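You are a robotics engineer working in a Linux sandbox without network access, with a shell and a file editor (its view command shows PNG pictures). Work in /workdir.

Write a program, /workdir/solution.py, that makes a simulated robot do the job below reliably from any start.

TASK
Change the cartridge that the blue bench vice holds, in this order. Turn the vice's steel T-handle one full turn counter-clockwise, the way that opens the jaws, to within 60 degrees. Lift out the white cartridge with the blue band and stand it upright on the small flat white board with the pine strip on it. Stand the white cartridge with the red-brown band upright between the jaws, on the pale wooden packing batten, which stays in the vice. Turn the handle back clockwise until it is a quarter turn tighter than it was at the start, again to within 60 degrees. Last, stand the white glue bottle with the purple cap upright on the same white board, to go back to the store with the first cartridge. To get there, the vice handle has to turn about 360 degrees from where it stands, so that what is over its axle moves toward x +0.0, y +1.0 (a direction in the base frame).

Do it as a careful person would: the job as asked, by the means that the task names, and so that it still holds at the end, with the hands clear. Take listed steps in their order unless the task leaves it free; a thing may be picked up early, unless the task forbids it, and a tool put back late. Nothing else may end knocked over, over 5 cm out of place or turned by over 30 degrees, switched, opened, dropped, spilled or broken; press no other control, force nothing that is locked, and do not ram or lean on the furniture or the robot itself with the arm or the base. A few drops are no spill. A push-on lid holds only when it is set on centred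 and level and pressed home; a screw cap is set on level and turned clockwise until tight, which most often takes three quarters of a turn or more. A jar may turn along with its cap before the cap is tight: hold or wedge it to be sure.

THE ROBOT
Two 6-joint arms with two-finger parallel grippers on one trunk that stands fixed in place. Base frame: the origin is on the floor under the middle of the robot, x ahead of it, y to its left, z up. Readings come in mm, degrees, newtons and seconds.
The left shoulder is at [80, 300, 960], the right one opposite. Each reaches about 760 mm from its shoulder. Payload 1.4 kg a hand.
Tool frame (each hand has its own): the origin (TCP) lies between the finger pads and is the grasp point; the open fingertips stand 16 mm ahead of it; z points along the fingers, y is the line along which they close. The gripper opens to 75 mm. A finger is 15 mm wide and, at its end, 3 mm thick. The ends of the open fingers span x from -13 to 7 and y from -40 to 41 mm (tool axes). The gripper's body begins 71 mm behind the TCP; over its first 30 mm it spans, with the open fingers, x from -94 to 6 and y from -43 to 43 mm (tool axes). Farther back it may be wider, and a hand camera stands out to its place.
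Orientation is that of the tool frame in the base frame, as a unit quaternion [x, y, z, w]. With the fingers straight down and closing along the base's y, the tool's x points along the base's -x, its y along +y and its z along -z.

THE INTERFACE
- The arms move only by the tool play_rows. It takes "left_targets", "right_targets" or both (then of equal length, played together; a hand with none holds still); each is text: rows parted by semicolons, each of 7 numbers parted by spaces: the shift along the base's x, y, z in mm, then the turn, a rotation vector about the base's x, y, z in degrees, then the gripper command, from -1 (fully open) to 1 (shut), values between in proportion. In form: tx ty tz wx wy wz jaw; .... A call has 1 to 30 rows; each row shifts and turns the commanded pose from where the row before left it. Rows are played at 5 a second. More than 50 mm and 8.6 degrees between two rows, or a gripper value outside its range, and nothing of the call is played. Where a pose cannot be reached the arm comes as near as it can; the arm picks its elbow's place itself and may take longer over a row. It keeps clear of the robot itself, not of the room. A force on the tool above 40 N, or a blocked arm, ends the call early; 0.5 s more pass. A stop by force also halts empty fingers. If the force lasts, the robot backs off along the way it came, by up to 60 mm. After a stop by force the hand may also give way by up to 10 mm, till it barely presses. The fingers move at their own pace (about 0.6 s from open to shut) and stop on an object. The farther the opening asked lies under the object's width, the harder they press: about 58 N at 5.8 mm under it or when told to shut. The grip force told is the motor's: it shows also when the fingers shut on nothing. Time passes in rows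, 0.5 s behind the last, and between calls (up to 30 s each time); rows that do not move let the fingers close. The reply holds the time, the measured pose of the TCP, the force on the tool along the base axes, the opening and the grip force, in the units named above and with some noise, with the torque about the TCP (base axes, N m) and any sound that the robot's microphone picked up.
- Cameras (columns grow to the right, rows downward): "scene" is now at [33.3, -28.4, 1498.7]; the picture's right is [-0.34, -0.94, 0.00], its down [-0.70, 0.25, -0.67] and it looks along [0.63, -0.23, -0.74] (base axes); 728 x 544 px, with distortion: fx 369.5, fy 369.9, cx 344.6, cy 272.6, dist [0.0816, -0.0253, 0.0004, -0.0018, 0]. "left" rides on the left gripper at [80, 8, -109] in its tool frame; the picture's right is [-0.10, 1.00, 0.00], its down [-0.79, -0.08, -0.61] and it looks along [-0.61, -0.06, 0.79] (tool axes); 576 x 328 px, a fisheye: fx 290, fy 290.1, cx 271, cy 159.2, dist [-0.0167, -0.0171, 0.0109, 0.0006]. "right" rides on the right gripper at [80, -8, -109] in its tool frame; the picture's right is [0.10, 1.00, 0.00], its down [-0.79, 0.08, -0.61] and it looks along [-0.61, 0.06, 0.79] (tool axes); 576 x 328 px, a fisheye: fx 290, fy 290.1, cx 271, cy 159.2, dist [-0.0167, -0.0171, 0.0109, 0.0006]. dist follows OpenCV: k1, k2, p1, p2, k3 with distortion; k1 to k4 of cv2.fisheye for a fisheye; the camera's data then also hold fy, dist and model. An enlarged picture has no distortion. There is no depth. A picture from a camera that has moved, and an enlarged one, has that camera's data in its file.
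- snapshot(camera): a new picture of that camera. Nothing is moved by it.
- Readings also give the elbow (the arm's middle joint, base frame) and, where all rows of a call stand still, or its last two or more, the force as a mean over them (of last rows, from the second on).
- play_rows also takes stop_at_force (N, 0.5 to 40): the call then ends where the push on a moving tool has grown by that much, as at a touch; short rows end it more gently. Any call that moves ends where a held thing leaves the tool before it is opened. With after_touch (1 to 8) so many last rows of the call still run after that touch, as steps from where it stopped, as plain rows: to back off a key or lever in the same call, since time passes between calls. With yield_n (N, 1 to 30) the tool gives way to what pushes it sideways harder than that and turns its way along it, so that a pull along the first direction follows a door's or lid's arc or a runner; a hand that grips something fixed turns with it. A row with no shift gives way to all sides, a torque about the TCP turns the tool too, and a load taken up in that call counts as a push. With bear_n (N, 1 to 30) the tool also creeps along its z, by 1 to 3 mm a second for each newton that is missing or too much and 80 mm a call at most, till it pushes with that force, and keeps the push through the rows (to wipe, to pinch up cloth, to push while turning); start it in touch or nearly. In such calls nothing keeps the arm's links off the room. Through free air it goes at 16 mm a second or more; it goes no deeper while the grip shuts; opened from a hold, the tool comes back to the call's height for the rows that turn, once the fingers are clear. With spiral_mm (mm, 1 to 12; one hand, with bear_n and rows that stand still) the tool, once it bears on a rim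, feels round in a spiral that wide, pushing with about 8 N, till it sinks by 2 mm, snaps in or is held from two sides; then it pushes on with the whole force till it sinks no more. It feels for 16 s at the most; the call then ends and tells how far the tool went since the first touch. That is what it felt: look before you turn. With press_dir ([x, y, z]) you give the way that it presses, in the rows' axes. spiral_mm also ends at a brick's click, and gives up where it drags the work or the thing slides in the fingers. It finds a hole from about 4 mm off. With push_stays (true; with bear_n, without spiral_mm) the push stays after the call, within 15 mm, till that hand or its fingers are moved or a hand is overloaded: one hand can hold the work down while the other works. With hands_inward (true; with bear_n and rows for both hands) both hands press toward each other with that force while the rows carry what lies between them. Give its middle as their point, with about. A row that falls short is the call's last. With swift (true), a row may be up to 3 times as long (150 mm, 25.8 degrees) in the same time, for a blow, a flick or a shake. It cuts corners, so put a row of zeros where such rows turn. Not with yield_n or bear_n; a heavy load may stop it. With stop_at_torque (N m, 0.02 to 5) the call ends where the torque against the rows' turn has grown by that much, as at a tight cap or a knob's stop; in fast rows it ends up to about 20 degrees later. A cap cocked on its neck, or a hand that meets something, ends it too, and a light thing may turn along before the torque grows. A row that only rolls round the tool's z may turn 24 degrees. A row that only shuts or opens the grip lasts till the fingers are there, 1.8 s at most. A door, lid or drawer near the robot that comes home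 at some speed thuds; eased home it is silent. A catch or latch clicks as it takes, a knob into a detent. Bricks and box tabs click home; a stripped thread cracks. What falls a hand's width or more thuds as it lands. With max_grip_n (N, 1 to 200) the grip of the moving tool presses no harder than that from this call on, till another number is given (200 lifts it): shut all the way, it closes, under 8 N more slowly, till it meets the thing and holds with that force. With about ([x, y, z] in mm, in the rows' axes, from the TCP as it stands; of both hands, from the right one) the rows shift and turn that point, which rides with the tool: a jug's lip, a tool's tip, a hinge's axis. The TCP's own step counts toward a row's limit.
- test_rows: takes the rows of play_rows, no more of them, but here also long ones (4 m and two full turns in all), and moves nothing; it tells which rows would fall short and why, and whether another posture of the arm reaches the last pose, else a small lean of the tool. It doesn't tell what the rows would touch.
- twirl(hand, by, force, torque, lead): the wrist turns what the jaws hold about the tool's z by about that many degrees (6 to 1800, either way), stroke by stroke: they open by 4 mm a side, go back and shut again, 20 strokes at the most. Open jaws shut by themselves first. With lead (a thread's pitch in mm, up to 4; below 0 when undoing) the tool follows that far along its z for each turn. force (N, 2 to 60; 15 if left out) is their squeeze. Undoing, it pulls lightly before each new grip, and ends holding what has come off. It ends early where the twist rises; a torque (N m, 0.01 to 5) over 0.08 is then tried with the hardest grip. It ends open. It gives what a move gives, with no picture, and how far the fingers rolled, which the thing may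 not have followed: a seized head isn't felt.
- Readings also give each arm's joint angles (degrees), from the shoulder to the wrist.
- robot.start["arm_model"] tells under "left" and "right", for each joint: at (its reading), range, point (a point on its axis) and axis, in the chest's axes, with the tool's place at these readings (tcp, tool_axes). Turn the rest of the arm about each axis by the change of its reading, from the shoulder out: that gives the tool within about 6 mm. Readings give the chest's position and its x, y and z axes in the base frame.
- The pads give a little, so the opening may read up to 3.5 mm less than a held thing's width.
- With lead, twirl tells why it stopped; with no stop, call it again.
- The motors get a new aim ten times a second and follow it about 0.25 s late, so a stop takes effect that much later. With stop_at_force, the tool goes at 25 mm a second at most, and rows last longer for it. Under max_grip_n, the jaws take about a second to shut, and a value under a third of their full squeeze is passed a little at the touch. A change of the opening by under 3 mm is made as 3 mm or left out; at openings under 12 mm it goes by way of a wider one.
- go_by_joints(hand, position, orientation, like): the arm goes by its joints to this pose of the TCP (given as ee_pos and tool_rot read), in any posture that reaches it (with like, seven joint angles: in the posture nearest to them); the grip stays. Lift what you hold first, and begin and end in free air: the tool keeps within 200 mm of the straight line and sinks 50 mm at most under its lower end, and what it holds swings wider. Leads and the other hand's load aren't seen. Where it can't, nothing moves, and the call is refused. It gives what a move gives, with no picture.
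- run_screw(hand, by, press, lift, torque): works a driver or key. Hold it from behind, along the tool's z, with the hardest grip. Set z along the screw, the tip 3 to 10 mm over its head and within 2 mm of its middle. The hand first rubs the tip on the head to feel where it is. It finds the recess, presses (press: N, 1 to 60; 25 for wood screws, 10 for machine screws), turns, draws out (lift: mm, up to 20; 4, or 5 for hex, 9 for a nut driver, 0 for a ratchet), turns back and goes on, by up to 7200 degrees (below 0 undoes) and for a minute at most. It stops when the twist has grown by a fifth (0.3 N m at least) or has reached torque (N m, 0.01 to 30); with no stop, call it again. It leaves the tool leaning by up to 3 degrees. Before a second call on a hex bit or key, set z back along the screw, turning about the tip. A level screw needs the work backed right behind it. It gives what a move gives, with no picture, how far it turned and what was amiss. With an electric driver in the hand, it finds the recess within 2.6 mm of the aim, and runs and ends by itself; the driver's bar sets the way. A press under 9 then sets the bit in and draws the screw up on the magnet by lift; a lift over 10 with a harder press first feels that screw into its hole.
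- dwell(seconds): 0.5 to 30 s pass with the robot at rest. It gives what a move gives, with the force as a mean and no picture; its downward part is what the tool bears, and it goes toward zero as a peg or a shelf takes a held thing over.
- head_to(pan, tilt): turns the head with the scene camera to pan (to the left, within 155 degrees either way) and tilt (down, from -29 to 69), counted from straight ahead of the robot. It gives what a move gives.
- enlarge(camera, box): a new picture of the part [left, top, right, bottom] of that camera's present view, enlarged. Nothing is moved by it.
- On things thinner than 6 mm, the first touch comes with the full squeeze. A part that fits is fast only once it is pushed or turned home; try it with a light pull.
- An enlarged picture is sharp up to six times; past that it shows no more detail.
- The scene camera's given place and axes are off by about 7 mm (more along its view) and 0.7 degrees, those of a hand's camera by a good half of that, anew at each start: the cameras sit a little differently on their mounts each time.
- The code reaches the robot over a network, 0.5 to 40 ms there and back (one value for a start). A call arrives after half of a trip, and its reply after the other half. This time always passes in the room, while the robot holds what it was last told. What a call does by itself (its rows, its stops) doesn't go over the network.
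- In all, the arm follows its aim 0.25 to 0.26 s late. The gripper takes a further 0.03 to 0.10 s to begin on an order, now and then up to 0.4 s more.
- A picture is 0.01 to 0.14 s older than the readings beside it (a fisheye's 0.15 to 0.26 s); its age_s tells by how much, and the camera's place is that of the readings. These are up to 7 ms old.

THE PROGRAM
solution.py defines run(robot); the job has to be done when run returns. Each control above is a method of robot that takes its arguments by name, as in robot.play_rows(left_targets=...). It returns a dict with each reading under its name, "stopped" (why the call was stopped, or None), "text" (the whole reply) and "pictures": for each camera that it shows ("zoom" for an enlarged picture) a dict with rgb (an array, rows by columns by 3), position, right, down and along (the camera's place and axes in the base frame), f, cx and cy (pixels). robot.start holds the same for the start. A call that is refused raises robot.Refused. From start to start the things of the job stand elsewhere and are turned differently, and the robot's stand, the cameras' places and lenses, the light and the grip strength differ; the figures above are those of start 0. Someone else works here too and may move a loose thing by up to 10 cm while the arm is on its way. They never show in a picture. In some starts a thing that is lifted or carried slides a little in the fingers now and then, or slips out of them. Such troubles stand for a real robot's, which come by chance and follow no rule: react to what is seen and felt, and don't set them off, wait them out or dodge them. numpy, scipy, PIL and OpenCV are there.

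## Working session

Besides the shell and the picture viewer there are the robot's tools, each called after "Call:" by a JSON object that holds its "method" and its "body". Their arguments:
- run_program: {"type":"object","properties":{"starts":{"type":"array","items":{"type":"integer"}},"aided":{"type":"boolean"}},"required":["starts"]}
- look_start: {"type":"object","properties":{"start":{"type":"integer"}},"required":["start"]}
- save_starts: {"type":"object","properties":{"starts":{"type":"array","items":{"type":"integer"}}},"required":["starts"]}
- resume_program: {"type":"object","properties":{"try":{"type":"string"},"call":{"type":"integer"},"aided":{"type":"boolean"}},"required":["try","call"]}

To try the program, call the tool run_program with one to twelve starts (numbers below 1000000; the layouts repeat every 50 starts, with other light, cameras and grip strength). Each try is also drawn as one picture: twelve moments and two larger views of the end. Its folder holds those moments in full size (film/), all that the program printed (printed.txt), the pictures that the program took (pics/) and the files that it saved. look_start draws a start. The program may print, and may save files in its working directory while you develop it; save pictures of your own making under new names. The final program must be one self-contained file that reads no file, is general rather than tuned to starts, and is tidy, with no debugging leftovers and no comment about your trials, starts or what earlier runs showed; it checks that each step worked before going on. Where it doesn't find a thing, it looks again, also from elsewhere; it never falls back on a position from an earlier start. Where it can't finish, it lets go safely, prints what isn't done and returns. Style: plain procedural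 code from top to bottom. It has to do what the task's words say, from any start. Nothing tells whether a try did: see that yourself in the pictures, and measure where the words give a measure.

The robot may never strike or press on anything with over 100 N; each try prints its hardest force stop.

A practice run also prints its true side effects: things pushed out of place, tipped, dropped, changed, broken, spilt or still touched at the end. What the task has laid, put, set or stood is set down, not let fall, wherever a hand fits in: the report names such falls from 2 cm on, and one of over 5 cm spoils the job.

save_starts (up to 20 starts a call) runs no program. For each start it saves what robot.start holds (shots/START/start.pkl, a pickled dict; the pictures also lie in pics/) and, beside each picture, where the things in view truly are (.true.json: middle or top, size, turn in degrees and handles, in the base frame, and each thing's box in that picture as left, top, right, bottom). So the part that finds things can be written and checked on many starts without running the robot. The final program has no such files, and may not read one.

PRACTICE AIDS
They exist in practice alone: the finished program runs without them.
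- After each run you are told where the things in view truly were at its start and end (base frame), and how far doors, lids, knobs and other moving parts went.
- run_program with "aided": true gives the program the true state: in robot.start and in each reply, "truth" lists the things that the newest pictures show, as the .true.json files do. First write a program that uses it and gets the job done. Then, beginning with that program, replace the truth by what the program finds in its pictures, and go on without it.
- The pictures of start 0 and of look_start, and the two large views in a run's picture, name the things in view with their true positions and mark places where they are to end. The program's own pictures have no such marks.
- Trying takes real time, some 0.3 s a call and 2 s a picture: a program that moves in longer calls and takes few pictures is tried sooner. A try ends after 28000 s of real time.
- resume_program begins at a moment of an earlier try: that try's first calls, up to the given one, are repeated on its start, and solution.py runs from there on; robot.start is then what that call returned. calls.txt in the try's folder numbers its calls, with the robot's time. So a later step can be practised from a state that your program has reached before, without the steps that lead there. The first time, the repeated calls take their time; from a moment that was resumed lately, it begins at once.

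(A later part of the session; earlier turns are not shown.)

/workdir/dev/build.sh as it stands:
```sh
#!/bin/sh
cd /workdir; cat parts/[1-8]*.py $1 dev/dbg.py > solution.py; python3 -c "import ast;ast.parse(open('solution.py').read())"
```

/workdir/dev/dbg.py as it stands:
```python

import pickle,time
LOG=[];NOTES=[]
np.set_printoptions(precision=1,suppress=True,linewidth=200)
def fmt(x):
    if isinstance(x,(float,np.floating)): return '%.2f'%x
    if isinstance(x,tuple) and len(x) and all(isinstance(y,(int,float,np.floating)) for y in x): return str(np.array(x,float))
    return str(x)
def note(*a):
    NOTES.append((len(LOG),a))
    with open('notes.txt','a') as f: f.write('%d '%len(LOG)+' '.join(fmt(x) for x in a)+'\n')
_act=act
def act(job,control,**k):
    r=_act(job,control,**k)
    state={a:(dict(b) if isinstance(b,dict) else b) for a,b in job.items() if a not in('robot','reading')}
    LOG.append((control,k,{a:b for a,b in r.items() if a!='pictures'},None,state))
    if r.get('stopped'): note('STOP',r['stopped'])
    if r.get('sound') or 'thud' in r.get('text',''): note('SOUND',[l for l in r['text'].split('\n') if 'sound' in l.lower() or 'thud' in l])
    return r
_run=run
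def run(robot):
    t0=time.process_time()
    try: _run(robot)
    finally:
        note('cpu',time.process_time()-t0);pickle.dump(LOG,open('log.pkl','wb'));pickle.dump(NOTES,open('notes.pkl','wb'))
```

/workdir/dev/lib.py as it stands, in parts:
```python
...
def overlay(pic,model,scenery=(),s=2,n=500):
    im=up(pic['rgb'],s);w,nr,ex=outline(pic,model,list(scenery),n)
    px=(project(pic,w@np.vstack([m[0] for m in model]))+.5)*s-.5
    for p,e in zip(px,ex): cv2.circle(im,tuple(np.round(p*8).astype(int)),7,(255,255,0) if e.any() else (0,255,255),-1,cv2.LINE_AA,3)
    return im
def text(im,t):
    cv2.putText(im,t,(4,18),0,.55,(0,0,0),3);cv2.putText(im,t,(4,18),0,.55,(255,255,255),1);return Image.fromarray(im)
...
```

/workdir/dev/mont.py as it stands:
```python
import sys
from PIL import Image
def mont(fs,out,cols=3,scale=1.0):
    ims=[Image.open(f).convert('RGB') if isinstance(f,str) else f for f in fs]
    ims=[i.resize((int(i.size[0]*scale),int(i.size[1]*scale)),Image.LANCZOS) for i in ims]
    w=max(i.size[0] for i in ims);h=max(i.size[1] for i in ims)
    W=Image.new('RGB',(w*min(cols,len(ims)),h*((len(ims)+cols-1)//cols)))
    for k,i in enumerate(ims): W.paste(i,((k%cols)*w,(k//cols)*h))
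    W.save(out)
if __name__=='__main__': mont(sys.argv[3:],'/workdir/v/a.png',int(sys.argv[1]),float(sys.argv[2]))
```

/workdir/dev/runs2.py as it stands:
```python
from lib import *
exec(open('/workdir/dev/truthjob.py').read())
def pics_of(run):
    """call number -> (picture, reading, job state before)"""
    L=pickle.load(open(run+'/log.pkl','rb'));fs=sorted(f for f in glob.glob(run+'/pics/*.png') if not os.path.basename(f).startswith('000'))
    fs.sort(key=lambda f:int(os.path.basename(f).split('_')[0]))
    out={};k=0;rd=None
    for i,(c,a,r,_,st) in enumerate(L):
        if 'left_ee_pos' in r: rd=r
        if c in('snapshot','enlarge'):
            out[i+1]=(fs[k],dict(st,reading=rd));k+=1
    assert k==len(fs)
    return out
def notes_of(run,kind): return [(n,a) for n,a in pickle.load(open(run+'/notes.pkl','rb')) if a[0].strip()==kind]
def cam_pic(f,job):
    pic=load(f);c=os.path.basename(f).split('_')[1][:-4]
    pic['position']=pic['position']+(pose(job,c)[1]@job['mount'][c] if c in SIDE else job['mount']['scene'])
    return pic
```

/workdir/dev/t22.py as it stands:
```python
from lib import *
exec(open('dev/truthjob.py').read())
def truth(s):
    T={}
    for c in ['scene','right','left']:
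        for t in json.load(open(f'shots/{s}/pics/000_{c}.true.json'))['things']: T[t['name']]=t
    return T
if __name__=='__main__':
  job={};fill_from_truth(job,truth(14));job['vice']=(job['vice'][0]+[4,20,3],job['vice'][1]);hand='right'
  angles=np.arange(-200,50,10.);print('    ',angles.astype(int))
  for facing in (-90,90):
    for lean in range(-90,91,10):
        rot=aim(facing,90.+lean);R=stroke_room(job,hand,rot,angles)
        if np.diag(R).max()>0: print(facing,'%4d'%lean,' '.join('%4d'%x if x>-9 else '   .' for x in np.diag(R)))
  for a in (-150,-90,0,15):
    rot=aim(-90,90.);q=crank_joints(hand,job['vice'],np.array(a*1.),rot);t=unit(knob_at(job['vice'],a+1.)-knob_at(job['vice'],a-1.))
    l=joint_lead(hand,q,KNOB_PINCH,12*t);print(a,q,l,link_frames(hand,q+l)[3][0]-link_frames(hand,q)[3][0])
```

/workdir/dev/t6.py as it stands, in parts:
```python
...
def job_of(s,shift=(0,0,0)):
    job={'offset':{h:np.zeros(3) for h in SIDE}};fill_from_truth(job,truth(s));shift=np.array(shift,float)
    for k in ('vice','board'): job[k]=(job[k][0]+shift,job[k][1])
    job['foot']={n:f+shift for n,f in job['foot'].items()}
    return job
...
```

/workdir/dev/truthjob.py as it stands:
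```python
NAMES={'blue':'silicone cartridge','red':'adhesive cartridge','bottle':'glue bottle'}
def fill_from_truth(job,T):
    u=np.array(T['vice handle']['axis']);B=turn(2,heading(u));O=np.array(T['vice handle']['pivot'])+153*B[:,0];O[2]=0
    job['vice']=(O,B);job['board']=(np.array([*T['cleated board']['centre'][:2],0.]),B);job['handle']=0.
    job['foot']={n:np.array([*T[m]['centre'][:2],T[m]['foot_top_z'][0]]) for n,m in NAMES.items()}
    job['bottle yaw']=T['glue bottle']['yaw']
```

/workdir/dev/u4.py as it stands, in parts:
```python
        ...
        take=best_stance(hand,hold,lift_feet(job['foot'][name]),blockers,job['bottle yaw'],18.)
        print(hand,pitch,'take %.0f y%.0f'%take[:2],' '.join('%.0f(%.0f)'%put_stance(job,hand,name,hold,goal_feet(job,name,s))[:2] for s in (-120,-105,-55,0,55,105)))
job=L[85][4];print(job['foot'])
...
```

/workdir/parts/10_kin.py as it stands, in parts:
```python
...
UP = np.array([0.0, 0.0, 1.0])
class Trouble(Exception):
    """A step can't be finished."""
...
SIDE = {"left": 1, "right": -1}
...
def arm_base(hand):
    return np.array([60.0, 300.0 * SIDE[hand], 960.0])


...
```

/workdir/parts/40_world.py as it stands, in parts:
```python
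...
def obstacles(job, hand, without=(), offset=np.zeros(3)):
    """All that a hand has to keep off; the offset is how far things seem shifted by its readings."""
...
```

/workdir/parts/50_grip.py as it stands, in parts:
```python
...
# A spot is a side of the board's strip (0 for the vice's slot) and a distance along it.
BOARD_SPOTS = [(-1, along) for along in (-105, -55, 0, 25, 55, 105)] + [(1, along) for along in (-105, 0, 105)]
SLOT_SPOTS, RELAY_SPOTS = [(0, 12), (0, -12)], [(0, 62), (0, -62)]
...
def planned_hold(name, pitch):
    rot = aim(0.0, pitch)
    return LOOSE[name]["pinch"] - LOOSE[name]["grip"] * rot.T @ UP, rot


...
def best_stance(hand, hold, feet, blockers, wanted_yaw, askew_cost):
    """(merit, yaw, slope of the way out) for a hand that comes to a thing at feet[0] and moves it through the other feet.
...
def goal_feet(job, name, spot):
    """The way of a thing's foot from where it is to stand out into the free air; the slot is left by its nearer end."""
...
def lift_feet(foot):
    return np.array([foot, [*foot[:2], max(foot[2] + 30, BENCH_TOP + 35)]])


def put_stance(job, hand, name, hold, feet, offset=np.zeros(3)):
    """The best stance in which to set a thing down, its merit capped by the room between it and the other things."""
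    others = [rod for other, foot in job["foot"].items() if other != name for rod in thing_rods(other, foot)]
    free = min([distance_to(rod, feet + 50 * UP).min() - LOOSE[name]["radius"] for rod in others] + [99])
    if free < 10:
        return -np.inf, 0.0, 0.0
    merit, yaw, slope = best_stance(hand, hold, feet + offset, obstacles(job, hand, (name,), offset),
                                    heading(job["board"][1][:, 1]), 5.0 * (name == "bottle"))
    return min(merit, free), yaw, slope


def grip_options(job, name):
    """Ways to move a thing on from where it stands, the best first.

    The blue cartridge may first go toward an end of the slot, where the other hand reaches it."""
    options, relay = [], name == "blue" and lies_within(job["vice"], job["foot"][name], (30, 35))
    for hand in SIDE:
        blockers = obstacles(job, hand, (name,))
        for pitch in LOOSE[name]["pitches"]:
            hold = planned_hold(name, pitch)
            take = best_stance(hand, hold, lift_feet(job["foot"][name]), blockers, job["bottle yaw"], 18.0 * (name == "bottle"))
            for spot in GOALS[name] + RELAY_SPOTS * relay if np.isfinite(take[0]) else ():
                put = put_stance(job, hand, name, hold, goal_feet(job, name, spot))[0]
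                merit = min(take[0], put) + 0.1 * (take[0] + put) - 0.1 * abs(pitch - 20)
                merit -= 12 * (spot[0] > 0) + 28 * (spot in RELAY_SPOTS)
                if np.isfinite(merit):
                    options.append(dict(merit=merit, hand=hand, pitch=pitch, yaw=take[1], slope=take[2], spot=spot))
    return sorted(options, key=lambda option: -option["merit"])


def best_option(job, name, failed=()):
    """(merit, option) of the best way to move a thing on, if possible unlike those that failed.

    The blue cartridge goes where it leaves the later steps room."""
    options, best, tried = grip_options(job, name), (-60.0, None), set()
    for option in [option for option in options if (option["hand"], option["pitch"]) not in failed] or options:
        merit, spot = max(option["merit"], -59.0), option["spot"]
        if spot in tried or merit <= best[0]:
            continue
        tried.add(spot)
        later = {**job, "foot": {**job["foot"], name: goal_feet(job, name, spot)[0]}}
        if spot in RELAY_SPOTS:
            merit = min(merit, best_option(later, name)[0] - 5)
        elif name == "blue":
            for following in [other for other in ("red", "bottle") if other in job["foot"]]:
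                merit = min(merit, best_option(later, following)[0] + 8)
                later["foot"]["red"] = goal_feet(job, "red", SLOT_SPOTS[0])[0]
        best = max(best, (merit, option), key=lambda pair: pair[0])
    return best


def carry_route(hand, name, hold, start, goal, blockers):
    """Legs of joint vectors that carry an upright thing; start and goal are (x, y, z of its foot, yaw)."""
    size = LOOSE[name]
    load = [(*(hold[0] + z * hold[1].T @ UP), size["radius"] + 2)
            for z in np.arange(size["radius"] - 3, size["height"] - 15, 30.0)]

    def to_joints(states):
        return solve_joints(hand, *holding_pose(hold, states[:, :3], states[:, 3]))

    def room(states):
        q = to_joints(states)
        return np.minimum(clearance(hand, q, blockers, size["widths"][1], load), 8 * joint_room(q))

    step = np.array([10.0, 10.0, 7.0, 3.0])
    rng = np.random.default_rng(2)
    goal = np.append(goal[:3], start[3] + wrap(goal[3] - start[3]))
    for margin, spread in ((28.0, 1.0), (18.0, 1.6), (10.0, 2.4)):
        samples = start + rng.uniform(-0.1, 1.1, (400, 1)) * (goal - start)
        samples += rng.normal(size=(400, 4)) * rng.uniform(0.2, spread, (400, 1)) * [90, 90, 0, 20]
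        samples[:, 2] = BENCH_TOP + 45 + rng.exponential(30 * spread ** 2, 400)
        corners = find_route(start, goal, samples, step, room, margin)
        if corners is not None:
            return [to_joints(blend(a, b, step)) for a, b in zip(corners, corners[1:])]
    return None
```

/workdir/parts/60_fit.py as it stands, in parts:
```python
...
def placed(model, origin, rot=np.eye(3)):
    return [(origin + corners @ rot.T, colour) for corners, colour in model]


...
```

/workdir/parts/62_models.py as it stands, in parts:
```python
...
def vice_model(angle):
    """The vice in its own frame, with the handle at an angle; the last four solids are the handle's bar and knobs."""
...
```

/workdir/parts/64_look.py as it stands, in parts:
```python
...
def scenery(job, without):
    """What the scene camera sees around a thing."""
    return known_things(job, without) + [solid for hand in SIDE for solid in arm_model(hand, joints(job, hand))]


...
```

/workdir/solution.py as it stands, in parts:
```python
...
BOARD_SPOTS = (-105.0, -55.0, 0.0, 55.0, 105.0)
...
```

```bash
cd /workdir && cat > dev/u5.py <<'E'
from t6 import *
for s in range(30):
    job=job_of(s);v=job['vice'];out='%2d'%s
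    for n in ('red','bottle'):
        f=job['foot'][n];out+=' | %s %s uv%s d%s'%(n,f[:2].round(),((f-v[0])@v[1])[:2].round(),np.array([np.linalg.norm((f-arm_base(h))[:2]) for h in SIDE]).round())
    print(out,'yaw %.0f'%job['bottle yaw'])
for s,shift in ((17,(15,-8,0)),(18,(15,-8,0))):
    job=job_of(s,shift);job['foot']['blue']=goal_feet(job,'blue',(-1,-105))[0];job['foot']['red']=goal_feet(job,'red',(0,12))[0];name='bottle'
    for hand in SIDE:
        blockers=obstacles(job,hand,(name,))
        for pitch in (16,22,28,34,42):
            hold=planned_hold(name,pitch)
            take=best_stance(hand,hold,lift_feet(job['foot'][name]),blockers,job['bottle yaw'],18.)
            print(s,hand,pitch,'take %.0f y%.0f'%take[:2],' '.join('%.0f(%.0f)'%put_stance(job,hand,name,hold,goal_feet(job,name,sp))[:2] for sp in BOARD_SPOTS))
E
python3 dev/u5.py
```

```text
 0 | red [598. -47.] uv[137. 413.] d[640. 595.] | bottle [531. -74.] uv[ 70. 386.] d[601. 522.] yaw 90
 1 | red [509.  -6.] uv[ 98. 454.] d[543. 537.] | bottle [ 482. -119.] uv[ 71. 341.] d[595. 459.] yaw -88
 2 | red [395. 293.] uv[ 76. 488.] d[335. 681.] | bottle [539. 284.] uv[172. 380.] d[479. 755.] yaw -101
 3 | red [405. 303.] uv[ 90. 438.] d[345. 695.] | bottle [539. 293.] uv[177. 336.] d[479. 762.] yaw -157
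 4 | red [460. 214.] uv[ 65. 286.] d[409. 651.] | bottle [502. 298.] uv[155. 316.] d[442. 744.] yaw -105
 5 | red [558.   7.] uv[ 97. 467.] d[578. 585.] | bottle [654. -93.] uv[193. 367.] d[712. 629.] yaw 60
 6 | red [602. 250.] uv[ 91. 460.] d[544. 772.] | bottle [576. 125.] uv[ 65. 335.] d[545. 668.] yaw 85
 7 | red [ 459. -221.] uv[ 98. 339.] d[656. 407.] | bottle [ 550. -286.] uv[189. 274.] d[764. 490.] yaw 107
 8 | red [532. -76.] uv[121. 434.] d[603. 522.] | bottle [ 554. -167.] uv[143. 343.] d[680. 512.] yaw -90
 9 | red [492. -56.] uv[ 81. 454.] d[560. 496.] | bottle [ 485. -133.] uv[ 74. 377.] d[607. 457.] yaw 147
10 | red [527. -56.] uv[ 66. 454.] d[587. 527.] | bottle [626. -41.] uv[165. 469.] d[661. 622.] yaw 1
11 | red [383. 311.] uv[ 80. 409.] d[323. 691.] | bottle [478. 221.] uv[ 83. 279.] d[425. 668.] yaw 178
12 | red [530. -55.] uv[ 69. 455.] d[589. 530.] | bottle [ 643. -135.] uv[182. 375.] d[727. 606.] yaw -12
13 | red [479. 327.] uv[109. 402.] d[420. 754.] | bottle [561. 407.] uv[224. 401.] d[512. 867.] yaw -145
14 | red [ 487. -120.] uv[126. 390.] d[599. 463.] | bottle [ 471. -196.] uv[110. 314.] d[644. 424.] yaw 145
15 | red [464. 256.] uv[ 99. 413.] d[406. 687.] | bottle [592. 244.] uv[181. 314.] d[535. 761.] yaw 46
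16 | red [478. 338.] uv[116. 411.] d[420. 763.] | bottle [530. 425.] uv[215. 436.] d[486. 864.] yaw 114
17 | red [603. 209.] uv[ 92. 419.] d[551. 744.] | bottle [707. 123.] uv[196. 333.] d[671. 773.] yaw -1
18 | red [565. -37.] uv[104. 423.] d[607. 569.] | bottle [ 703. -107.] uv[242. 353.] d[761. 671.] yaw -133
19 | red [491. 334.] uv[123. 399.] d[432. 767.] | bottle [533. 201.] uv[ 58. 275.] d[483. 689.] yaw 124
20 | red [485. -54.] uv[124. 456.] d[553. 491.] | bottle [ 599. -141.] uv[238. 369.] d[696. 562.] yaw 99
21 | red [418. 310.] uv[104. 484.] d[358. 707.] | bottle [520. 171.] uv[ 78. 313.] d[478. 658.] yaw -99
22 | red [ 481. -159.] uv[120. 351.] d[623. 444.] | bottle [ 428. -270.] uv[ 67. 240.] d[678. 369.] yaw 99
23 | red [452. 243.] uv[ 81. 412.] d[396. 670.] | bottle [517. 183.] uv[ 85. 324.] d[472. 665.] yaw 19
24 | red [478. -58.] uv[117. 452.] d[550. 483.] | bottle [ 467. -150.] uv[106. 360.] d[607. 434.] yaw -177
25 | red [402. 279.] uv[ 70. 423.] d[343. 672.] | bottle [515. 159.] uv[ 65. 258.] d[476. 646.] yaw -53
26 | red [551. -55.] uv[ 90. 455.] d[606. 549.] | bottle [ 551. -134.] uv[ 90. 376.] d[655. 518.] yaw 83
27 | red [607. 264.] uv[ 96. 474.] d[548. 786.] | bottle [689. 246.] uv[178. 456.] d[631. 833.] yaw -14
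28 | red [543. -51.] uv[132. 459.] d[597. 543.] | bottle [ 573. -123.] uv[162. 387.] d[665. 543.] yaw 11
29 | red [504. -30.] uv[ 93. 480.] d[553. 520.] | bottle [ 487. -226.] uv[ 76. 284.] d[677. 433.] yaw -83
17 left 16 take -inf y-16 -inf(0) -inf(0) -inf(-36) -inf(-35) 3(-18) 15(-14) -inf(-36) -inf(-31) -inf(-24)
17 left 22 take 7 y-8 -inf(0) -inf(0) -inf(-36) -inf(-35) -inf(-33) 23(-14) -inf(-36) -inf(-31) -inf(-24)
17 left 28 take 15 y-8 -inf(0) -inf(0) -inf(-36) -inf(-35) -inf(-33) -inf(-29) -inf(-36) -inf(-31) -inf(-24)
17 left 34 take -inf y-16 -inf(0) -inf(0) -inf(-36) -inf(-35) -inf(-33) -inf(-29) -inf(-36) -inf(-31) -inf(-24)
17 left 42 take -inf y-16 -inf(0) -inf(0) -inf(-36) -inf(-35) -inf(-33) -inf(-29) -inf(-36) -inf(-31) -inf(-24)
17 right 16 take -inf y32 -inf(0) -inf(0) 13(-23) 17(-13) 20(-3) 20(1) -inf(4) -inf(12) -inf(19)
17 right 22 take -inf y32 -inf(0) -inf(0) 18(-23) 27(-21) 32(-11) 33(8) -inf(4) -inf(12) -inf(19)
17 right 28 take -inf y32 -inf(0) -inf(0) 15(-30) 23(-21) 31(4) 31(23) -inf(4) -inf(12) -inf(19)
17 right 34 take -inf y32 -inf(0) -inf(0) 6(-0) 17(-13) 25(12) 22(23) -inf(4) -inf(12) -inf(19)
17 right 42 take -inf y32 -inf(0) -inf(0) -9(-0) -inf(17) -inf(19) -inf(23) -inf(4) -inf(12) -inf(19)
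18 left 16 take -inf y-32 -inf(0) -inf(0) -inf(-49) -inf(-48) -inf(-46) -inf(-43) -inf(-47) -inf(-42) -inf(-37)
18 left 22 take -inf y-32 -inf(0) -inf(0) -inf(-49) -inf(-48) -inf(-46) -inf(-43) -inf(-47) -inf(-42) -inf(-37)
18 left 28 take -inf y-32 -inf(0) -inf(0) -inf(-49) -inf(-48) -inf(-46) -inf(-43) -inf(-47) -inf(-42) -inf(-37)
18 left 34 take -inf y-32 -inf(0) -inf(0) -inf(-49) -inf(-48) -inf(-46) -inf(-43) -inf(-47) -inf(-42) -inf(-37)
18 left 42 take -inf y-32 -inf(0) -inf(0) -inf(-49) -inf(-48) -inf(-46) -inf(-43) -inf(-47) -inf(-42) -inf(-37)
18 right 16 take -inf y16 -inf(0) -inf(0) 22(-3) 22(-1) 22(2) 21(-0) -inf(-11) -inf(-3) -inf(6)
18 right 22 take 1 y16 -inf(0) -inf(0) 28(-18) 34(-1) 34(2) 34(7) -inf(-11) -1(-3) -2(6)
18 right 28 take 4 y16 -inf(0) -inf(0) 33(-56) 35(-8) 36(2) 35(7) -inf(-11) -11(-3) -inf(6)
18 right 34 take -inf y16 -inf(0) -inf(0) 32(-48) 34(-1) 36(2) 35(7) -inf(-11) -inf(-3) -inf(6)
18 right 42 take -inf y16 -inf(0) -inf(0) 27(-41) 34(-1) 36(2) 35(7) -inf(-11) -inf(-3) -inf(6)
```

```bash
cd /workdir && python3 - <<'E'
f='parts/50_grip.py';s=open(f).read()
s=s.replace("(-105, -55, 0, 25, 55, 105)]","(-105, -55, 0, 25, 55, 105, 120)]")
s=s.replace("    return min(merit, free), yaw, slope","    return min(merit, 0.8 * free), yaw, slope")
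s=s.replace("merit = min(take[0], put) + 0.1","merit = min(take[0], put, 150 - abs(spot[1])) + 0.1")
s=s.replace("best_option(later, following)[0] + 8)","best_option(later, following)[0] + 4)")
open(f,'w').write(s)
E
(OMP_NUM_THREADS=1 python3 dev/t6.py "range(0,30,2)" "[(0,0)]" > v/p1.txt &  OMP_NUM_THREADS=1 python3 dev/t6.py "range(1,30,2)" "[(0,0)]" > v/p2.txt; wait); cat v/p1.txt v/p2.txt | sed 's/  */ /g; s/v\[.*b\[[^]]*\]//' | sort -n
```

```text
 0  | blue 52 r p24 y -19, 2 s(-1, 25) n1 | red 25 r p32 y 25, -20 s(0, 12) n2 | bottle 31 r p28 y 63, -40 s(-1, 120) n1 14.0
 1  | blue 49 r p16 y -22, -15 s(-1, -105) n2 | red 45 r p24 y -12, -23 s(0, 12) n2 | bottle 40 r p34 y 83, 3 s(-1, 55) n2 18.5
 2  | blue 25 l p 0 y -40, -1 s(-1, 25) n1 | red 47 r p 8 y 61, 18 s(0, 12) n1 | bottle 35 l p34 y 58, -26 s(-1, 120) n1 4.6
 3  | blue 47 l p 8 y -32, 6 s(-1, 0) n1 | red 46 l p 8 y 23, -32 s(0, 12) n1 | bottle 44 l p34 y 22, -34 s(-1, 105) n2 4.4
 4  | blue 44 l p 8 y -31, 31 s(-1, 0) n1 | red 48 r p16 y 52, 27 s(0, 12) n1 | bottle 40 l p34 y 60, -31 s(-1, 105) n2 4.9
 5  | blue 49 r p16 y -19, -13 s(-1, -105) n2 | red 51 r p24 y 32, -20 s(0, 12) n1 | bottle 36 r p34 y 34, 3 s(-1, 55) n2 11.3
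 6  | blue 49 r p16 y 21, 20 s(-1, -55) n1 | red 48 l p16 y -13, -48 s(0, 12) n2 | bottle 36 l p34 y -71, -21 s(-1, 105) n2 10.2
 7  | blue 51 r p24 y -38, -31 s(-1, -55) n1 | red 48 r p24 y 11, -17 s(0, 12) n1 | bottle 39 r p34 y -58, -13 s(-1, 105) n2 11.9
 8  | blue 51 r p24 y -28, -24 s(-1, -55) n2 | red 37 r p16 y -35, -7 s(0, 12) n2 | bottle 27 r p34 y 15, -6 s(-1, 105) n1 16.7
 9  | blue 50 r p24 y -13, -4 s(-1, 0) n1 | red 29 r p40 y 74, -7 s(0, 12) n2 | bottle 38 r p28 y -31, -52 s(-1, 105) n2 17.2
10  | blue 49 r p16 y -25, -14 s(-1, -105) n2 | red 48 r p24 y 28, -26 s(0, 12) n1 | bottle 41 r p34 y 10, 3 s(-1, 55) n1 11.9
11  | blue 49 l p16 y -31, -5 s(-1, 0) n1 | red 46 l p16 y -28, -16 s(0, 12) n2 | bottle 45 l p28 y -3, -31 s(-1, 105) n2 6.4
12  | blue 49 r p16 y -25, -15 s(-1, -105) n2 | red 50 r p24 y 28, -19 s(0, 12) n1 | bottle 42 r p34 y -7, 1 s(-1, 55) n2 11.3
13  | blue 43 l p 8 y -28, 11 s(-1, 0) n1 | red 46 l p 8 y 4, -28 s(0, 12) n1 | bottle 43 l p34 y 35, -36 s(-1, 105) n1 2.9
14  | blue 46 r p24 y -32, 8 s(-1, 105) n1 | red 30 r p40 y 68, -33 s(0, 12) n2 | bottle 33 r p28 y -31, -42 s(-1, -55) n2 18.0
15  | blue 34 r p 0 y 41, 27 s(-1, 25) n1 | red 45 r p 8 y 54, 18 s(0, 12) n1 | bottle 35 l p34 y 39, -27 s(-1, 120) n1 3.9
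16  | blue 43 l p 8 y -28, -13 s(-1, -55) n1 | red 45 l p 8 y 13, -28 s(0, 12) n2 | bottle 34 l p34 y -38, -30 s(-1, 55) n2 5.2
17  | blue 51 r p24 y 29, 15 s(-1, 0) n1 | red 49 l p16 y -17, -48 s(0, 12) n1 | bottle 25 l p28 y -8, -28 s(-1, 120) n1 5.0
18  | blue 49 r p16 y -19, -13 s(-1, -105) n2 | red 52 r p24 y 28, -20 s(0, 12) n1 | bottle 16 r p34 y 9, 3 s(-1, 55) n2 36.8
19  | blue 40 l p 8 y -28, -2 s(-1, 25) n1 | red 45 l p 8 y 5, -28 s(0, 12) n2 | bottle 35 l p34 y -49, -28 s(-1, 120) n1 3.5
20  | blue 50 r p24 y -32, -19 s(-1, -55) n1 | red 51 r p24 y 30, -37 s(0, -12) n2 | bottle 25 r p34 y 16, 1 s(-1, 105) n1 13.6
21  | blue 24 l p 0 y -40, 4 s(-1, 25) n1 | red 41 r p 0 y 60, 33 s(0, 12) n2 | bottle 35 l p34 y -76, -30 s(-1, 120) n1 4.2
22  | blue 50 r p24 y -32, -20 s(-1, -55) n1 | red 46 r p24 y -19, -37 s(0, -12) n3 | bottle 36 r p28 y -55, -1 s(-1, 105) n2 24.2
23  | blue 37 r p 0 y 41, 27 s(-1, 25) n1 | red 27 r p 8 y 39, 18 s(0, 12) n3 | bottle 37 l p22 y 16, -5 s(-1, 120) n1 7.4
24  | blue 52 r p40 y -32, -8 s(-1, 25) n1 | red 32 r p24 y -22, -33 s(0, 12) n2 | bottle 36 r p28 y 5, -56 s(-1, 120) n1 17.2
25  | blue 40 l p16 y -32, -52 s(-1, 25) n2 | red 47 r p 8 y 59, 22 s(0, 12) n2 | bottle 35 l p34 y -47, -32 s(-1, 120) n2 4.2
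26  | blue 52 r p24 y -25, -4 s(-1, 25) n1 | red 18 r p24 y -18, -26 s(0, 12) n2 | bottle 34 r p34 y 64, -47 s(-1, 120) n1 37.8
27  | blue 49 r p16 y 21, 13 s(-1, -55) n2 | red 47 l p16 y -11, -48 s(0, 12) n1 | bottle 39 l p34 y -12, -21 s(-1, 105) n1 6.2
28  | blue 50 r p24 y -13, -3 s(-1, 0) n1 | red 24 r p 8 y -33, -29 s(0, 12) n2 | bottle 38 r p34 y 12, -51 s(-1, 105) n2 14.5
29  | blue 51 r p24 y -28, -24 s(-1, -55) n1 | red 48 r p24 y -6, -22 s(0, 12) n2 | bottle 33 r p34 y -50, -6 s(-1, 105) n1 17.8
```

```bash
cd /workdir && python3 - <<'E'
f='parts/50_grip.py';s=open(f).read()
a=s.index('def best_option');b=s.index('def carry_route')
s=s[:a]+'''def later_merit(job, blue_foot):
    """How well the red cartridge and then the bottle can be moved with the blue cartridge standing at a place."""
    later, total = {**job, "foot": {**job["foot"], "blue": blue_foot}}, 0.0
    for name in ("red", "bottle"):
        total += best_option(later, name)[0] if name in job["foot"] else 0.0
        later["foot"]["red"] = goal_feet(job, "red", SLOT_SPOTS[0])[0]
    return total


def best_option(job, name, failed=()):
    """(merit, option) of the best way to move a thing on, if possible unlike those that failed; there may be no option.

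    A spot for the blue cartridge costs what it takes from the later steps."""
    options, best, tried = grip_options(job, name), (-np.inf, None), set()
    unhindered = later_merit(job, -1000 * UP) if name == "blue" else 0.0
    for option in [option for option in options if (option["hand"], option["pitch"]) not in failed] or options:
        merit, spot, foot = option["merit"], option["spot"], goal_feet(job, name, option["spot"])[0]
        if spot in tried or merit <= best[0]:
            continue
        tried.add(spot)
        if spot in RELAY_SPOTS:
            merit = min(merit, best_option({**job, "foot": {**job["foot"], name: foot}}, name)[0] - 5)
        elif name == "blue":
            merit -= unhindered - later_merit(job, foot)
        best = max(best, (merit, option), key=lambda pair: pair[0])
    return max(best[0], -60.0), best[1]


'''+s[b:]
open(f,'w').write(s)
E
(OMP_NUM_THREADS=1 python3 dev/t6.py "range(0,30,2)" "[(0,0)]" > v/p1.txt &  OMP_NUM_THREADS=1 python3 dev/t6.py "range(1,30,2)" "[(0,0)]" > v/p2.txt; wait); cat v/p1.txt v/p2.txt | sed 's/  */ /g; s/v\[.*b\[[^]]*\]//' | sort -n; python3 dev/t6.py "[2,15,21,23]" "[(12,-11),(25,-10)]" | sed 's/  */ /g; s/v\[.*b\[[^]]*\]//'
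```

```text
 0  | blue 51 r p24 y -19, -6 s(-1, -55) n1 | red 25 r p32 y 25, -20 s(0, 12) n2 | bottle 41 r p34 y 86, 11 s(-1, 105) n1 12.5
 1  | blue 51 r p24 y -22, -9 s(-1, -55) n1 | red 45 r p24 y -12, -23 s(0, 12) n2 | bottle 39 r p34 y 76, 9 s(-1, 105) n2 16.7
 2  | blue 25 l p 0 y -40, -2 s(-1, 0) n1 | red 47 r p 8 y 61, 18 s(0, 12) n1 | bottle 37 l p34 y 58, -35 s(-1, 105) n2 6.2
 3  | blue 47 l p 8 y -32, 6 s(-1, 0) n1 | red 46 l p 8 y 23, -32 s(0, 12) n1 | bottle 44 l p34 y 22, -34 s(-1, 105) n2 7.6
 4  | blue 44 l p 8 y -31, 31 s(-1, 0) n1 | red 48 r p16 y 52, 27 s(0, 12) n1 | bottle 40 l p34 y 60, -31 s(-1, 105) n2 7.6
 5  | blue 53 r p24 y -19, -2 s(-1, 0) n1 | red 51 r p24 y 32, -20 s(0, 12) n1 | bottle 36 r p34 y 34, -36 s(-1, 105) n1 9.5
 6  | blue 49 r p16 y 21, 20 s(-1, -55) n1 | red 48 l p16 y -13, -48 s(0, 12) n2 | bottle 36 l p34 y -71, -21 s(-1, 105) n2 7.1
 7  | blue 53 r p32 y -38, -25 s(-1, 0) n1 | red 48 r p24 y 11, -40 s(0, 12) n1 | bottle 39 r p34 y -58, -73 s(-1, 105) n2 10.6
 8  | blue 52 r p24 y -28, -18 s(-1, 0) n2 | red 37 r p16 y -35, -22 s(0, 12) n2 | bottle 26 r p34 y 15, -64 s(-1, 120) n1 14.5
 9  | blue 50 r p24 y -13, -10 s(-1, -55) n1 | red 29 r p40 y 74, -7 s(0, 12) n2 | bottle 42 r p28 y -31, 8 s(-1, 105) n2 15.1
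10  | blue 50 r p24 y -10, -9 s(-1, -55) n1 | red 48 r p24 y 28, -26 s(0, 12) n1 | bottle 41 r p34 y 10, 8 s(-1, 105) n1 12.5
11  | blue 49 l p16 y -31, -5 s(-1, 0) n1 | red 46 l p16 y -28, -16 s(0, 12) n2 | bottle 45 l p28 y -3, -31 s(-1, 105) n2 9.1
12  | blue 51 r p24 y -18, -10 s(-1, -55) n1 | red 50 r p24 y 28, -19 s(0, 12) n1 | bottle 41 r p34 y -7, 6 s(-1, 105) n2 9.9
13  | blue 43 l p 8 y -28, 11 s(-1, 0) n1 | red 46 l p 8 y 4, -28 s(0, 12) n1 | bottle 43 l p34 y 35, -36 s(-1, 105) n1 4.6
14  | blue 50 r p24 y -32, -20 s(-1, -55) n1 | red 30 r p40 y 68, -11 s(0, 12) n2 | bottle 42 r p28 y -31, 0 s(-1, 105) n2 14.7
15  | blue 34 r p 0 y 41, 27 s(-1, 25) n1 | red 45 r p 8 y 54, 18 s(0, 12) n1 | bottle 35 l p34 y 39, -27 s(-1, 120) n1 4.7
16  | blue 43 l p 8 y -28, 4 s(-1, 0) n1 | red 45 l p 8 y 13, -28 s(0, 12) n2 | bottle 34 l p34 y -38, -26 s(-1, 120) n1 3.4
17  | blue 51 r p24 y 29, 15 s(-1, 0) n1 | red 49 l p16 y -17, -48 s(0, 12) n1 | bottle 25 l p28 y -8, -28 s(-1, 120) n1 3.4
18  | blue 53 r p24 y -19, -3 s(-1, 0) n1 | red 52 r p24 y 28, -20 s(0, 12) n1 | bottle 16 r p34 y 9, -35 s(-1, 120) n1 8.1
19  | blue 35 l p 0 y -35, -3 s(-1, 0) n1 | red 44 l p 8 y 5, -20 s(0, 12) n2 | bottle 42 l p34 y -49, -36 s(-1, 105) n2 6.2
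20  | blue 52 r p40 y -32, -13 s(-1, 0) n1 | red 51 r p24 y 30, -37 s(0, -12) n2 | bottle 25 r p34 y 16, -58 s(-1, 120) n1 11.1
21  | blue 24 l p 0 y -40, -5 s(-1, 0) n1 | red 41 r p 0 y 60, 33 s(0, 12) n2 | bottle 36 l p34 y -76, -31 s(-1, 105) n1 7.2
22  | blue 50 r p24 y -32, -20 s(-1, -55) n1 | red 46 r p24 y -19, -37 s(0, -12) n3 | bottle 36 r p28 y -55, -1 s(-1, 105) n2 20.4
23  | blue 30 r p 0 y 41, 25 s(-1, 0) n1 | red 27 r p 8 y 39, 18 s(0, 12) n3 | bottle 45 l p28 y 16, -36 s(-1, 105) n1 10.2
24  | blue 50 r p24 y -32, -17 s(-1, -55) n1 | red 32 r p24 y -22, -33 s(0, 12) n2 | bottle 42 r p28 y 5, 2 s(-1, 105) n1 14.6
25  | blue 36 l p 0 y -39, 12 s(-1, -55) n1 | red 47 r p 8 y 59, 22 s(0, 12) n2 | bottle 43 l p34 y -47, -36 s(-1, 55) n2 7.4
26  | blue 51 r p24 y -25, -12 s(-1, -55) n1 | red 18 r p24 y -18, -26 s(0, 12) n2 | bottle 41 r p34 y 79, 4 s(-1, 105) n1 11.9
27  | blue 49 r p16 y 21, 13 s(-1, -55) n2 | red 47 l p16 y -11, -48 s(0, 12) n1 | bottle 39 l p34 y -12, -21 s(-1, 105) n1 3.9
28  | blue 50 r p24 y -13, -9 s(-1, -55) n2 | red 24 r p 8 y -33, -29 s(0, 12) n2 | bottle 41 r p34 y 12, 9 s(-1, 105) n2 11.3
29  | blue 49 r p16 y -28, -29 s(-1, -105) n1 | red 51 r p24 y -6, -29 s(0, 12) n2 | bottle 33 r p34 y -50, -6 s(-1, 105) n1 16.1
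 2  | blue 21 r p16 y 18, 21 s(0, 62) n1 | blue 45 l p 0 y -32, -2 s(-1, 0) n1 | red 47 r p 8 y 59, 17 s(0, 12) n1 | bottle 37 l p34 y 57, -36 s(-1, 105) n2 9.2
 2  | blue 19 r p 8 y 17, 21 s(0, 62) n1 | blue 42 l p 0 y -32, -2 s(-1, 0) n1 | red 47 r p 8 y 58, 17 s(0, 12) n1 | bottle 37 l p34 y 57, -35 s(-1, 105) n2 8.5
15  | blue 27 r p 0 y 33, 26 s(-1, 25) n1 | red 46 r p 8 y 53, 17 s(0, 12) n1 | bottle 35 l p34 y 45, -20 s(-1, 120) n1 3.9
15  | blue 19 r p 8 y 17, 21 s(0, 62) n1 | blue 32 l p 0 y -32, -23 s(-1, 25) n1 | red 43 r p 8 y 52, 17 s(0, 12) n1 | bottle 35 l p34 y 38, -20 s(-1, 120) n1 8.4
21  | blue 21 r p16 y 18, 21 s(0, 62) n1 | blue 32 l p 0 y -32, 3 s(-1, 25) n1 | red 42 r p 8 y 58, 17 s(0, 12) n2 | bottle 35 l p34 y -77, -24 s(-1, 120) n1 9.3
21  | blue 19 r p 8 y 17, 21 s(0, 62) n1 | blue 19 l p 0 y -32, -4 s(-1, 25) n1 | red 41 r p 0 y 57, 39 s(0, 12) n2 | bottle 35 l p34 y -76, -16 s(-1, 120) n1 9.5
23  | blue 32 r p 0 y 33, 26 s(-1, 25) n1 | red 28 r p 8 y 45, 17 s(0, 12) n3 | bottle 37 l p22 y 15, -6 s(-1, 120) n1 7.7
23  | blue 19 r p 8 y 17, 21 s(0, 62) n1 | blue 31 l p 0 y -32, -16 s(-1, 25) n1 | red 27 r p 8 y 44, 17 s(0, 12) n3 | bottle 37 l p22 y 15, -5 s(-1, 120) n1 14.0
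```

```bash
cd /workdir && cat > dev/e8.py <<'E'

_overviews=overviews
_see_board=see_board
BLIND=[True]
def overviews(job):
    if not BLIND[0]: yield from _overviews(job)
def see_board(job):
    BLIND[0]=False;r=_see_board(job);BLIND[0]=True;return r
def fail(job,x): raise Trouble("this is a test")
STEPS=[("test",fail,0)]
E
sh dev/build.sh dev/e8.py
```

```text
(no output)
```

Call:
{"method": "run_program", "body": {"starts": [15,7,6]}}

```text
start 15: the program ran to its end; ended at 100 s after 42 calls; force stops 0; side effects: none; picture: runs/015_start15/film.png
truly, at the start (base frame, mm): vice handle middle [574.0, -218.0, 777.0], turned to 720.0 degrees (shut 0.0, open 4900.0); silicone cartridge middle [672.0, -91.0, 940.0], turned 45.0 degrees; cleated board middle [764.0, 57.0, 868.0], turned 135.0 degrees; adhesive cartridge middle [464.0, 256.0, 977.0], turned 124.0 degrees; pale batten middle [687.0, -105.0, 808.0], turned 45.0 degrees; glue bottle middle [592.0, 244.0, 947.0], turned 46.0 degrees; vice jaw middle [659.0, -133.0, 813.0], slid to 6.0 (shut -2.0, open 55.0); front right carcass screw middle [791.0, 409.0, 1023.0], slid to 0.0 (shut -1.0, open 23.0)
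truly, at the end (base frame, mm): vice handle middle [574.0, -218.0, 777.0], turned to 720.0 degrees (shut 0.0, open 4900.0); silicone cartridge middle [672.0, -91.0, 940.0], turned 45.0 degrees; cleated board middle [764.0, 57.0, 868.0], turned 135.0 degrees; adhesive cartridge middle [464.0, 256.0, 977.0], turned 124.0 degrees; pale batten middle [687.0, -105.0, 808.0], turned 45.0 degrees; glue bottle middle [592.0, 244.0, 947.0], turned 46.0 degrees
truly, parts that move: vice handle turns from 0 (shut) to 4900 (open) degrees: 720 at the start, 720 to 720 on the way, 720 at the end; vice jaw slides from -2 (shut) to 55 (open) mm: 6 at the start, 6 to 6 on the way, 6 at the end; front right carcass screw slides from -1 (shut) to 23 (open) mm: 0 at the start, 0 to 0 on the way, 0 at the end
Stopped, as this is a test. Not done: test.

start 7: the program ran to its end; ended at 105 s after 48 calls; force stops 0; side effects: none; picture: runs/015_start7/film.png
truly, at the start (base frame, mm): vice handle middle [201.0, -560.0, 777.0], turned to 720.0 degrees (shut 0.0, open 4900.0); silicone cartridge middle [362.0, -540.0, 940.0], turned 0.0 degrees; cleated board middle [546.0, -500.0, 868.0], turned 90.0 degrees; adhesive cartridge middle [459.0, -221.0, 977.0], turned 38.0 degrees; pale batten middle [361.0, -560.0, 808.0], turned 0.0 degrees; glue bottle middle [550.0, -286.0, 947.0], turned 107.0 degrees; vice jaw middle [322.0, -560.0, 813.0], slid to 6.0 (shut -2.0, open 55.0); pine cleat middle [546.0, -500.0, 886.0], turned 90.0 degrees; worktop end piece middle [596.0, -750.0, 914.0], turned 0.0 degrees
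truly, at the end (base frame, mm): vice handle middle [201.0, -560.0, 777.0], turned to 720.0 degrees (shut 0.0, open 4900.0); silicone cartridge middle [362.0, -540.0, 940.0], turned 0.0 degrees; cleated board middle [546.0, -500.0, 868.0], turned 90.0 degrees; adhesive cartridge middle [459.0, -221.0, 977.0], turned 38.0 degrees; pale batten middle [361.0, -560.0, 808.0], turned 0.0 degrees; glue bottle middle [550.0, -286.0, 947.0], turned 107.0 degrees
truly, parts that move: vice handle turns from 0 (shut) to 4900 (open) degrees: 720 at the start, 720 to 720 on the way, 720 at the end; vice jaw slides from -2 (shut) to 55 (open) mm: 6 at the start, 6 to 6 on the way, 6 at the end; left cleat screw slides from -1 (shut) to 27 (open) mm: 26 at the start, 26 to 26 on the way, 26 at the end
Stopped, as this is a test. Not done: test.

start 6: the program ran to its end; ended at 88 s after 36 calls; force stops 0; side effects: none; picture: runs/015_start6/film.png
truly, at the start (base frame, mm): vice handle middle [351.0, -210.0, 777.0], turned to 720.0 degrees (shut 0.0, open 4900.0); silicone cartridge middle [512.0, -190.0, 940.0], turned 0.0 degrees; cleated board middle [720.0, -31.0, 868.0], turned 90.0 degrees; adhesive cartridge middle [602.0, 250.0, 977.0], turned 64.0 degrees; pale batten middle [511.0, -210.0, 808.0], turned 0.0 degrees; glue bottle middle [576.0, 125.0, 947.0], turned 85.0 degrees; vice jaw middle [472.0, -210.0, 813.0], slid to 6.0 (shut -2.0, open 55.0); worktop end piece middle [770.0, -281.0, 914.0], turned 0.0 degrees; pine cleat middle [720.0, -31.0, 886.0], turned 90.0 degrees
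truly, at the end (base frame, mm): vice handle middle [351.0, -210.0, 777.0], turned to 720.0 degrees (shut 0.0, open 4900.0); silicone cartridge middle [512.0, -190.0, 940.0], turned 0.0 degrees; cleated board middle [720.0, -31.0, 868.0], turned 90.0 degrees; adhesive cartridge middle [602.0, 250.0, 977.0], turned 64.0 degrees; pale batten middle [511.0, -210.0, 808.0], turned 0.0 degrees; glue bottle middle [576.0, 125.0, 947.0], turned 85.0 degrees
truly, parts that move: vice handle turns from 0 (shut) to 4900 (open) degrees: 720 at the start, 720 to 720 on the way, 720 at the end; vice jaw slides from -2 (shut) to 55 (open) mm: 6 at the start, 6 to 6 on the way, 6 at the end
Stopped, as this is a test. Not done: test.
```

```bash
cd /workdir && sh dev/build.sh; for s in 15 7 6; do echo == $s; cut -c1-140 runs/015_start$s/notes.txt; done; python3 dev/mont.py 3 1 $(ls runs/015_start15/pics/*_left.png | sed -n 2,3p) $(ls runs/015_start7/pics/*_left.png | sed -n 2p) $(ls runs/015_start7/pics/*_right.png | sed -n 2p) $(ls runs/015_start6/pics/*_left.png | sed -n 2p)
```

```text
== 15
9 stands blue [ 760.9 -201.4  823. ] [-23.9   2.2  12.2] 0.06 False
14 stands blue [643.1 -94.2 823. ] [38.5 -7.9 -3.4] 0.60 True
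16 vice [ 696.2 -118.5   -0.5   44.4] 0.67
18 handle 0.00 [-1.9 -1.1 -0.1  0.1] 0.67
22 board [784.5  46.3  43.6] [778.5  46.4  44.3] 0.65
24 stands blue [ 681.6 -102.1  823. ] [0.5 0.5 5.1] 0.63 True
27 hand left board [ 15.7 -16.8  -1.2  -0.3  -3.2  -2.7   0.9] 0.57 False
30 stands red [444.7 262.1 860. ] [31.5 -9.   6.4] 0.67 True
33 hand left board [ 19.1 -12.4  -1.3  -0.5  -2.9  -2.9   1.7] 0.57 False
37 hand right board [34.8 25.3  8.8  0.7  3.1  0.9 -2.4] 0.47 False
40 stands bottle [595.  235.5 860. ] [12.4  4.6 44.6] 0.57 True
42 cpu 9.69
== 7
11 stands blue [ 383.8 -476.5  823. ] [-19.7   6.5  10.1] 0.08 False
16 stands blue [ 346.7 -539.1  823. ] [7.3 6.6 5.8] 0.60 True
18 vice [ 357.5 -558.3   -7.1    0.2] 0.68
20 handle 0.00 [-0.6  0.9 -0.3 44.7] 0.18
24 board [ 544.3 -501.9   -0.5] [ 541.3 -498.9    0.3] 0.67
26 stands blue [ 354.  -532.5  823. ] [ 4.5 -6.   4.4] 0.65 True
30 hand left board [ 17.9 -29.1   7.2   0.4   4.3   4.5  -0.8] 0.42 False
34 stands red [ 427.2 -173.8  860. ] [-16.5 -24.4   9.1] 0.12 False
34 stands red [ 427.2 -173.8  860. ] [ 15.  -19.4  14.4] 0.39 True
38 hand left board [ 18.1 -18.4  -3.6   1.2   1.    3.2  -2.4] 0.43 False
43 hand right board [ 6.5 -3.4 -5.1 -2.   1.6 -0.9 -0.2] 0.65 False
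46 stands bottle [ 542.3 -283.7  860. ] [  4.6  -2.3 106.9] 0.45 True
48 cpu 9.34
== 6
12 stands blue [ 486.7 -199.7  823. ] [31.2  9.5  1.3] 0.53 True
14 vice [ 514.  -209.2    3.9    0. ] 0.58
16 handle 0.00 [ 1.  -1.6 -0.5 -0. ] 0.54
20 board [728.9 -27.5   0.2] [722.1 -28.4   0.2] 0.64
22 stands blue [ 517.9 -190.2  823. ] [-4.7  1.5  3.4] 0.61 True
25 hand left board [23.1 -9.  12.  -0.5  3.6  1.4  2. ] 0.44 False
28 stands red [557.5 260.7 860. ] [45.2 -7.5  0.8] 0.62 True
31 hand left board [ 30.8 -10.3  10.8  -0.3   3.8   0.8   1.3] 0.44 False
34 stands bottle [544.8 141.3 860. ] [ 32.9 -13.7  88.1] 0.58 True
36 cpu 9.12
```

View /workdir/v/a.png

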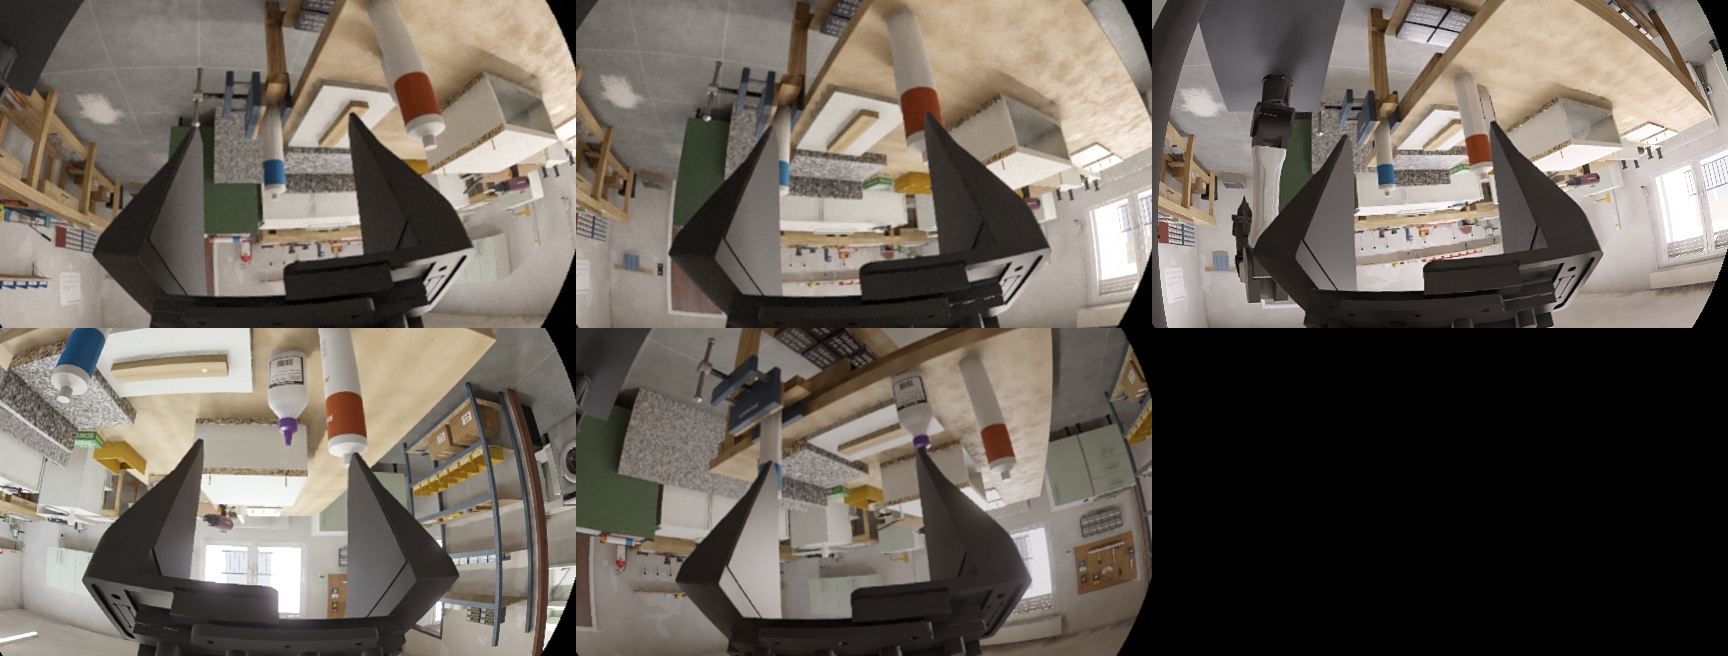

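```bash
cd /workdir && grep -h " handle " runs/01[34]_*/notes.txt | awk '{print $NF}' | sort -n | head -8 | tr '\n' ' '; grep " handle " runs/01[234]_start7/notes.txt;  cat > dev/u6.py <<'E'
from runs2 import *
ims=[]
for run in ('runs/015_start7','runs/013_start7'):
  P=pics_of(run)
  for n,a in notes_of(run,'handle')[:2]:
    f,job=P[n];pic=cam_pic(f,job)
    ims.append(text(overlay(pic,placed(vice_model(job['handle']),*job['vice']),scenery(job,'vice'),1),'%s %d %.2f'%(run,n,a[-1])))
mont(ims,'v/a.png',3,0.9)
E
python3 dev/u6.py
```

```text
0.17 0.19 0.50 0.51 0.53 0.54 0.54 0.54 runs/012_start7/notes.txt:12 handle 0.00 [ 3.3  1.   1.  22.6] 0.22
runs/012_start7/notes.txt:74 handle 370.49 [ -1.7   1.4   0.7 385.7] 0.17
runs/012_start7/notes.txt:212 handle -86.04 [ -1.3   1.1  -2.4 -87.1] 0.66
runs/013_start7/notes.txt:12 handle 0.00 [ 2.5  1.5 -0.2 21.8] 0.19
runs/013_start7/notes.txt:74 handle 372.19 [ -1.4   1.8  -3.1 390.8] 0.17
runs/013_start7/notes.txt:218 handle -88.69 [ -0.7  -0.7  -2.  -87.8] 0.66
```

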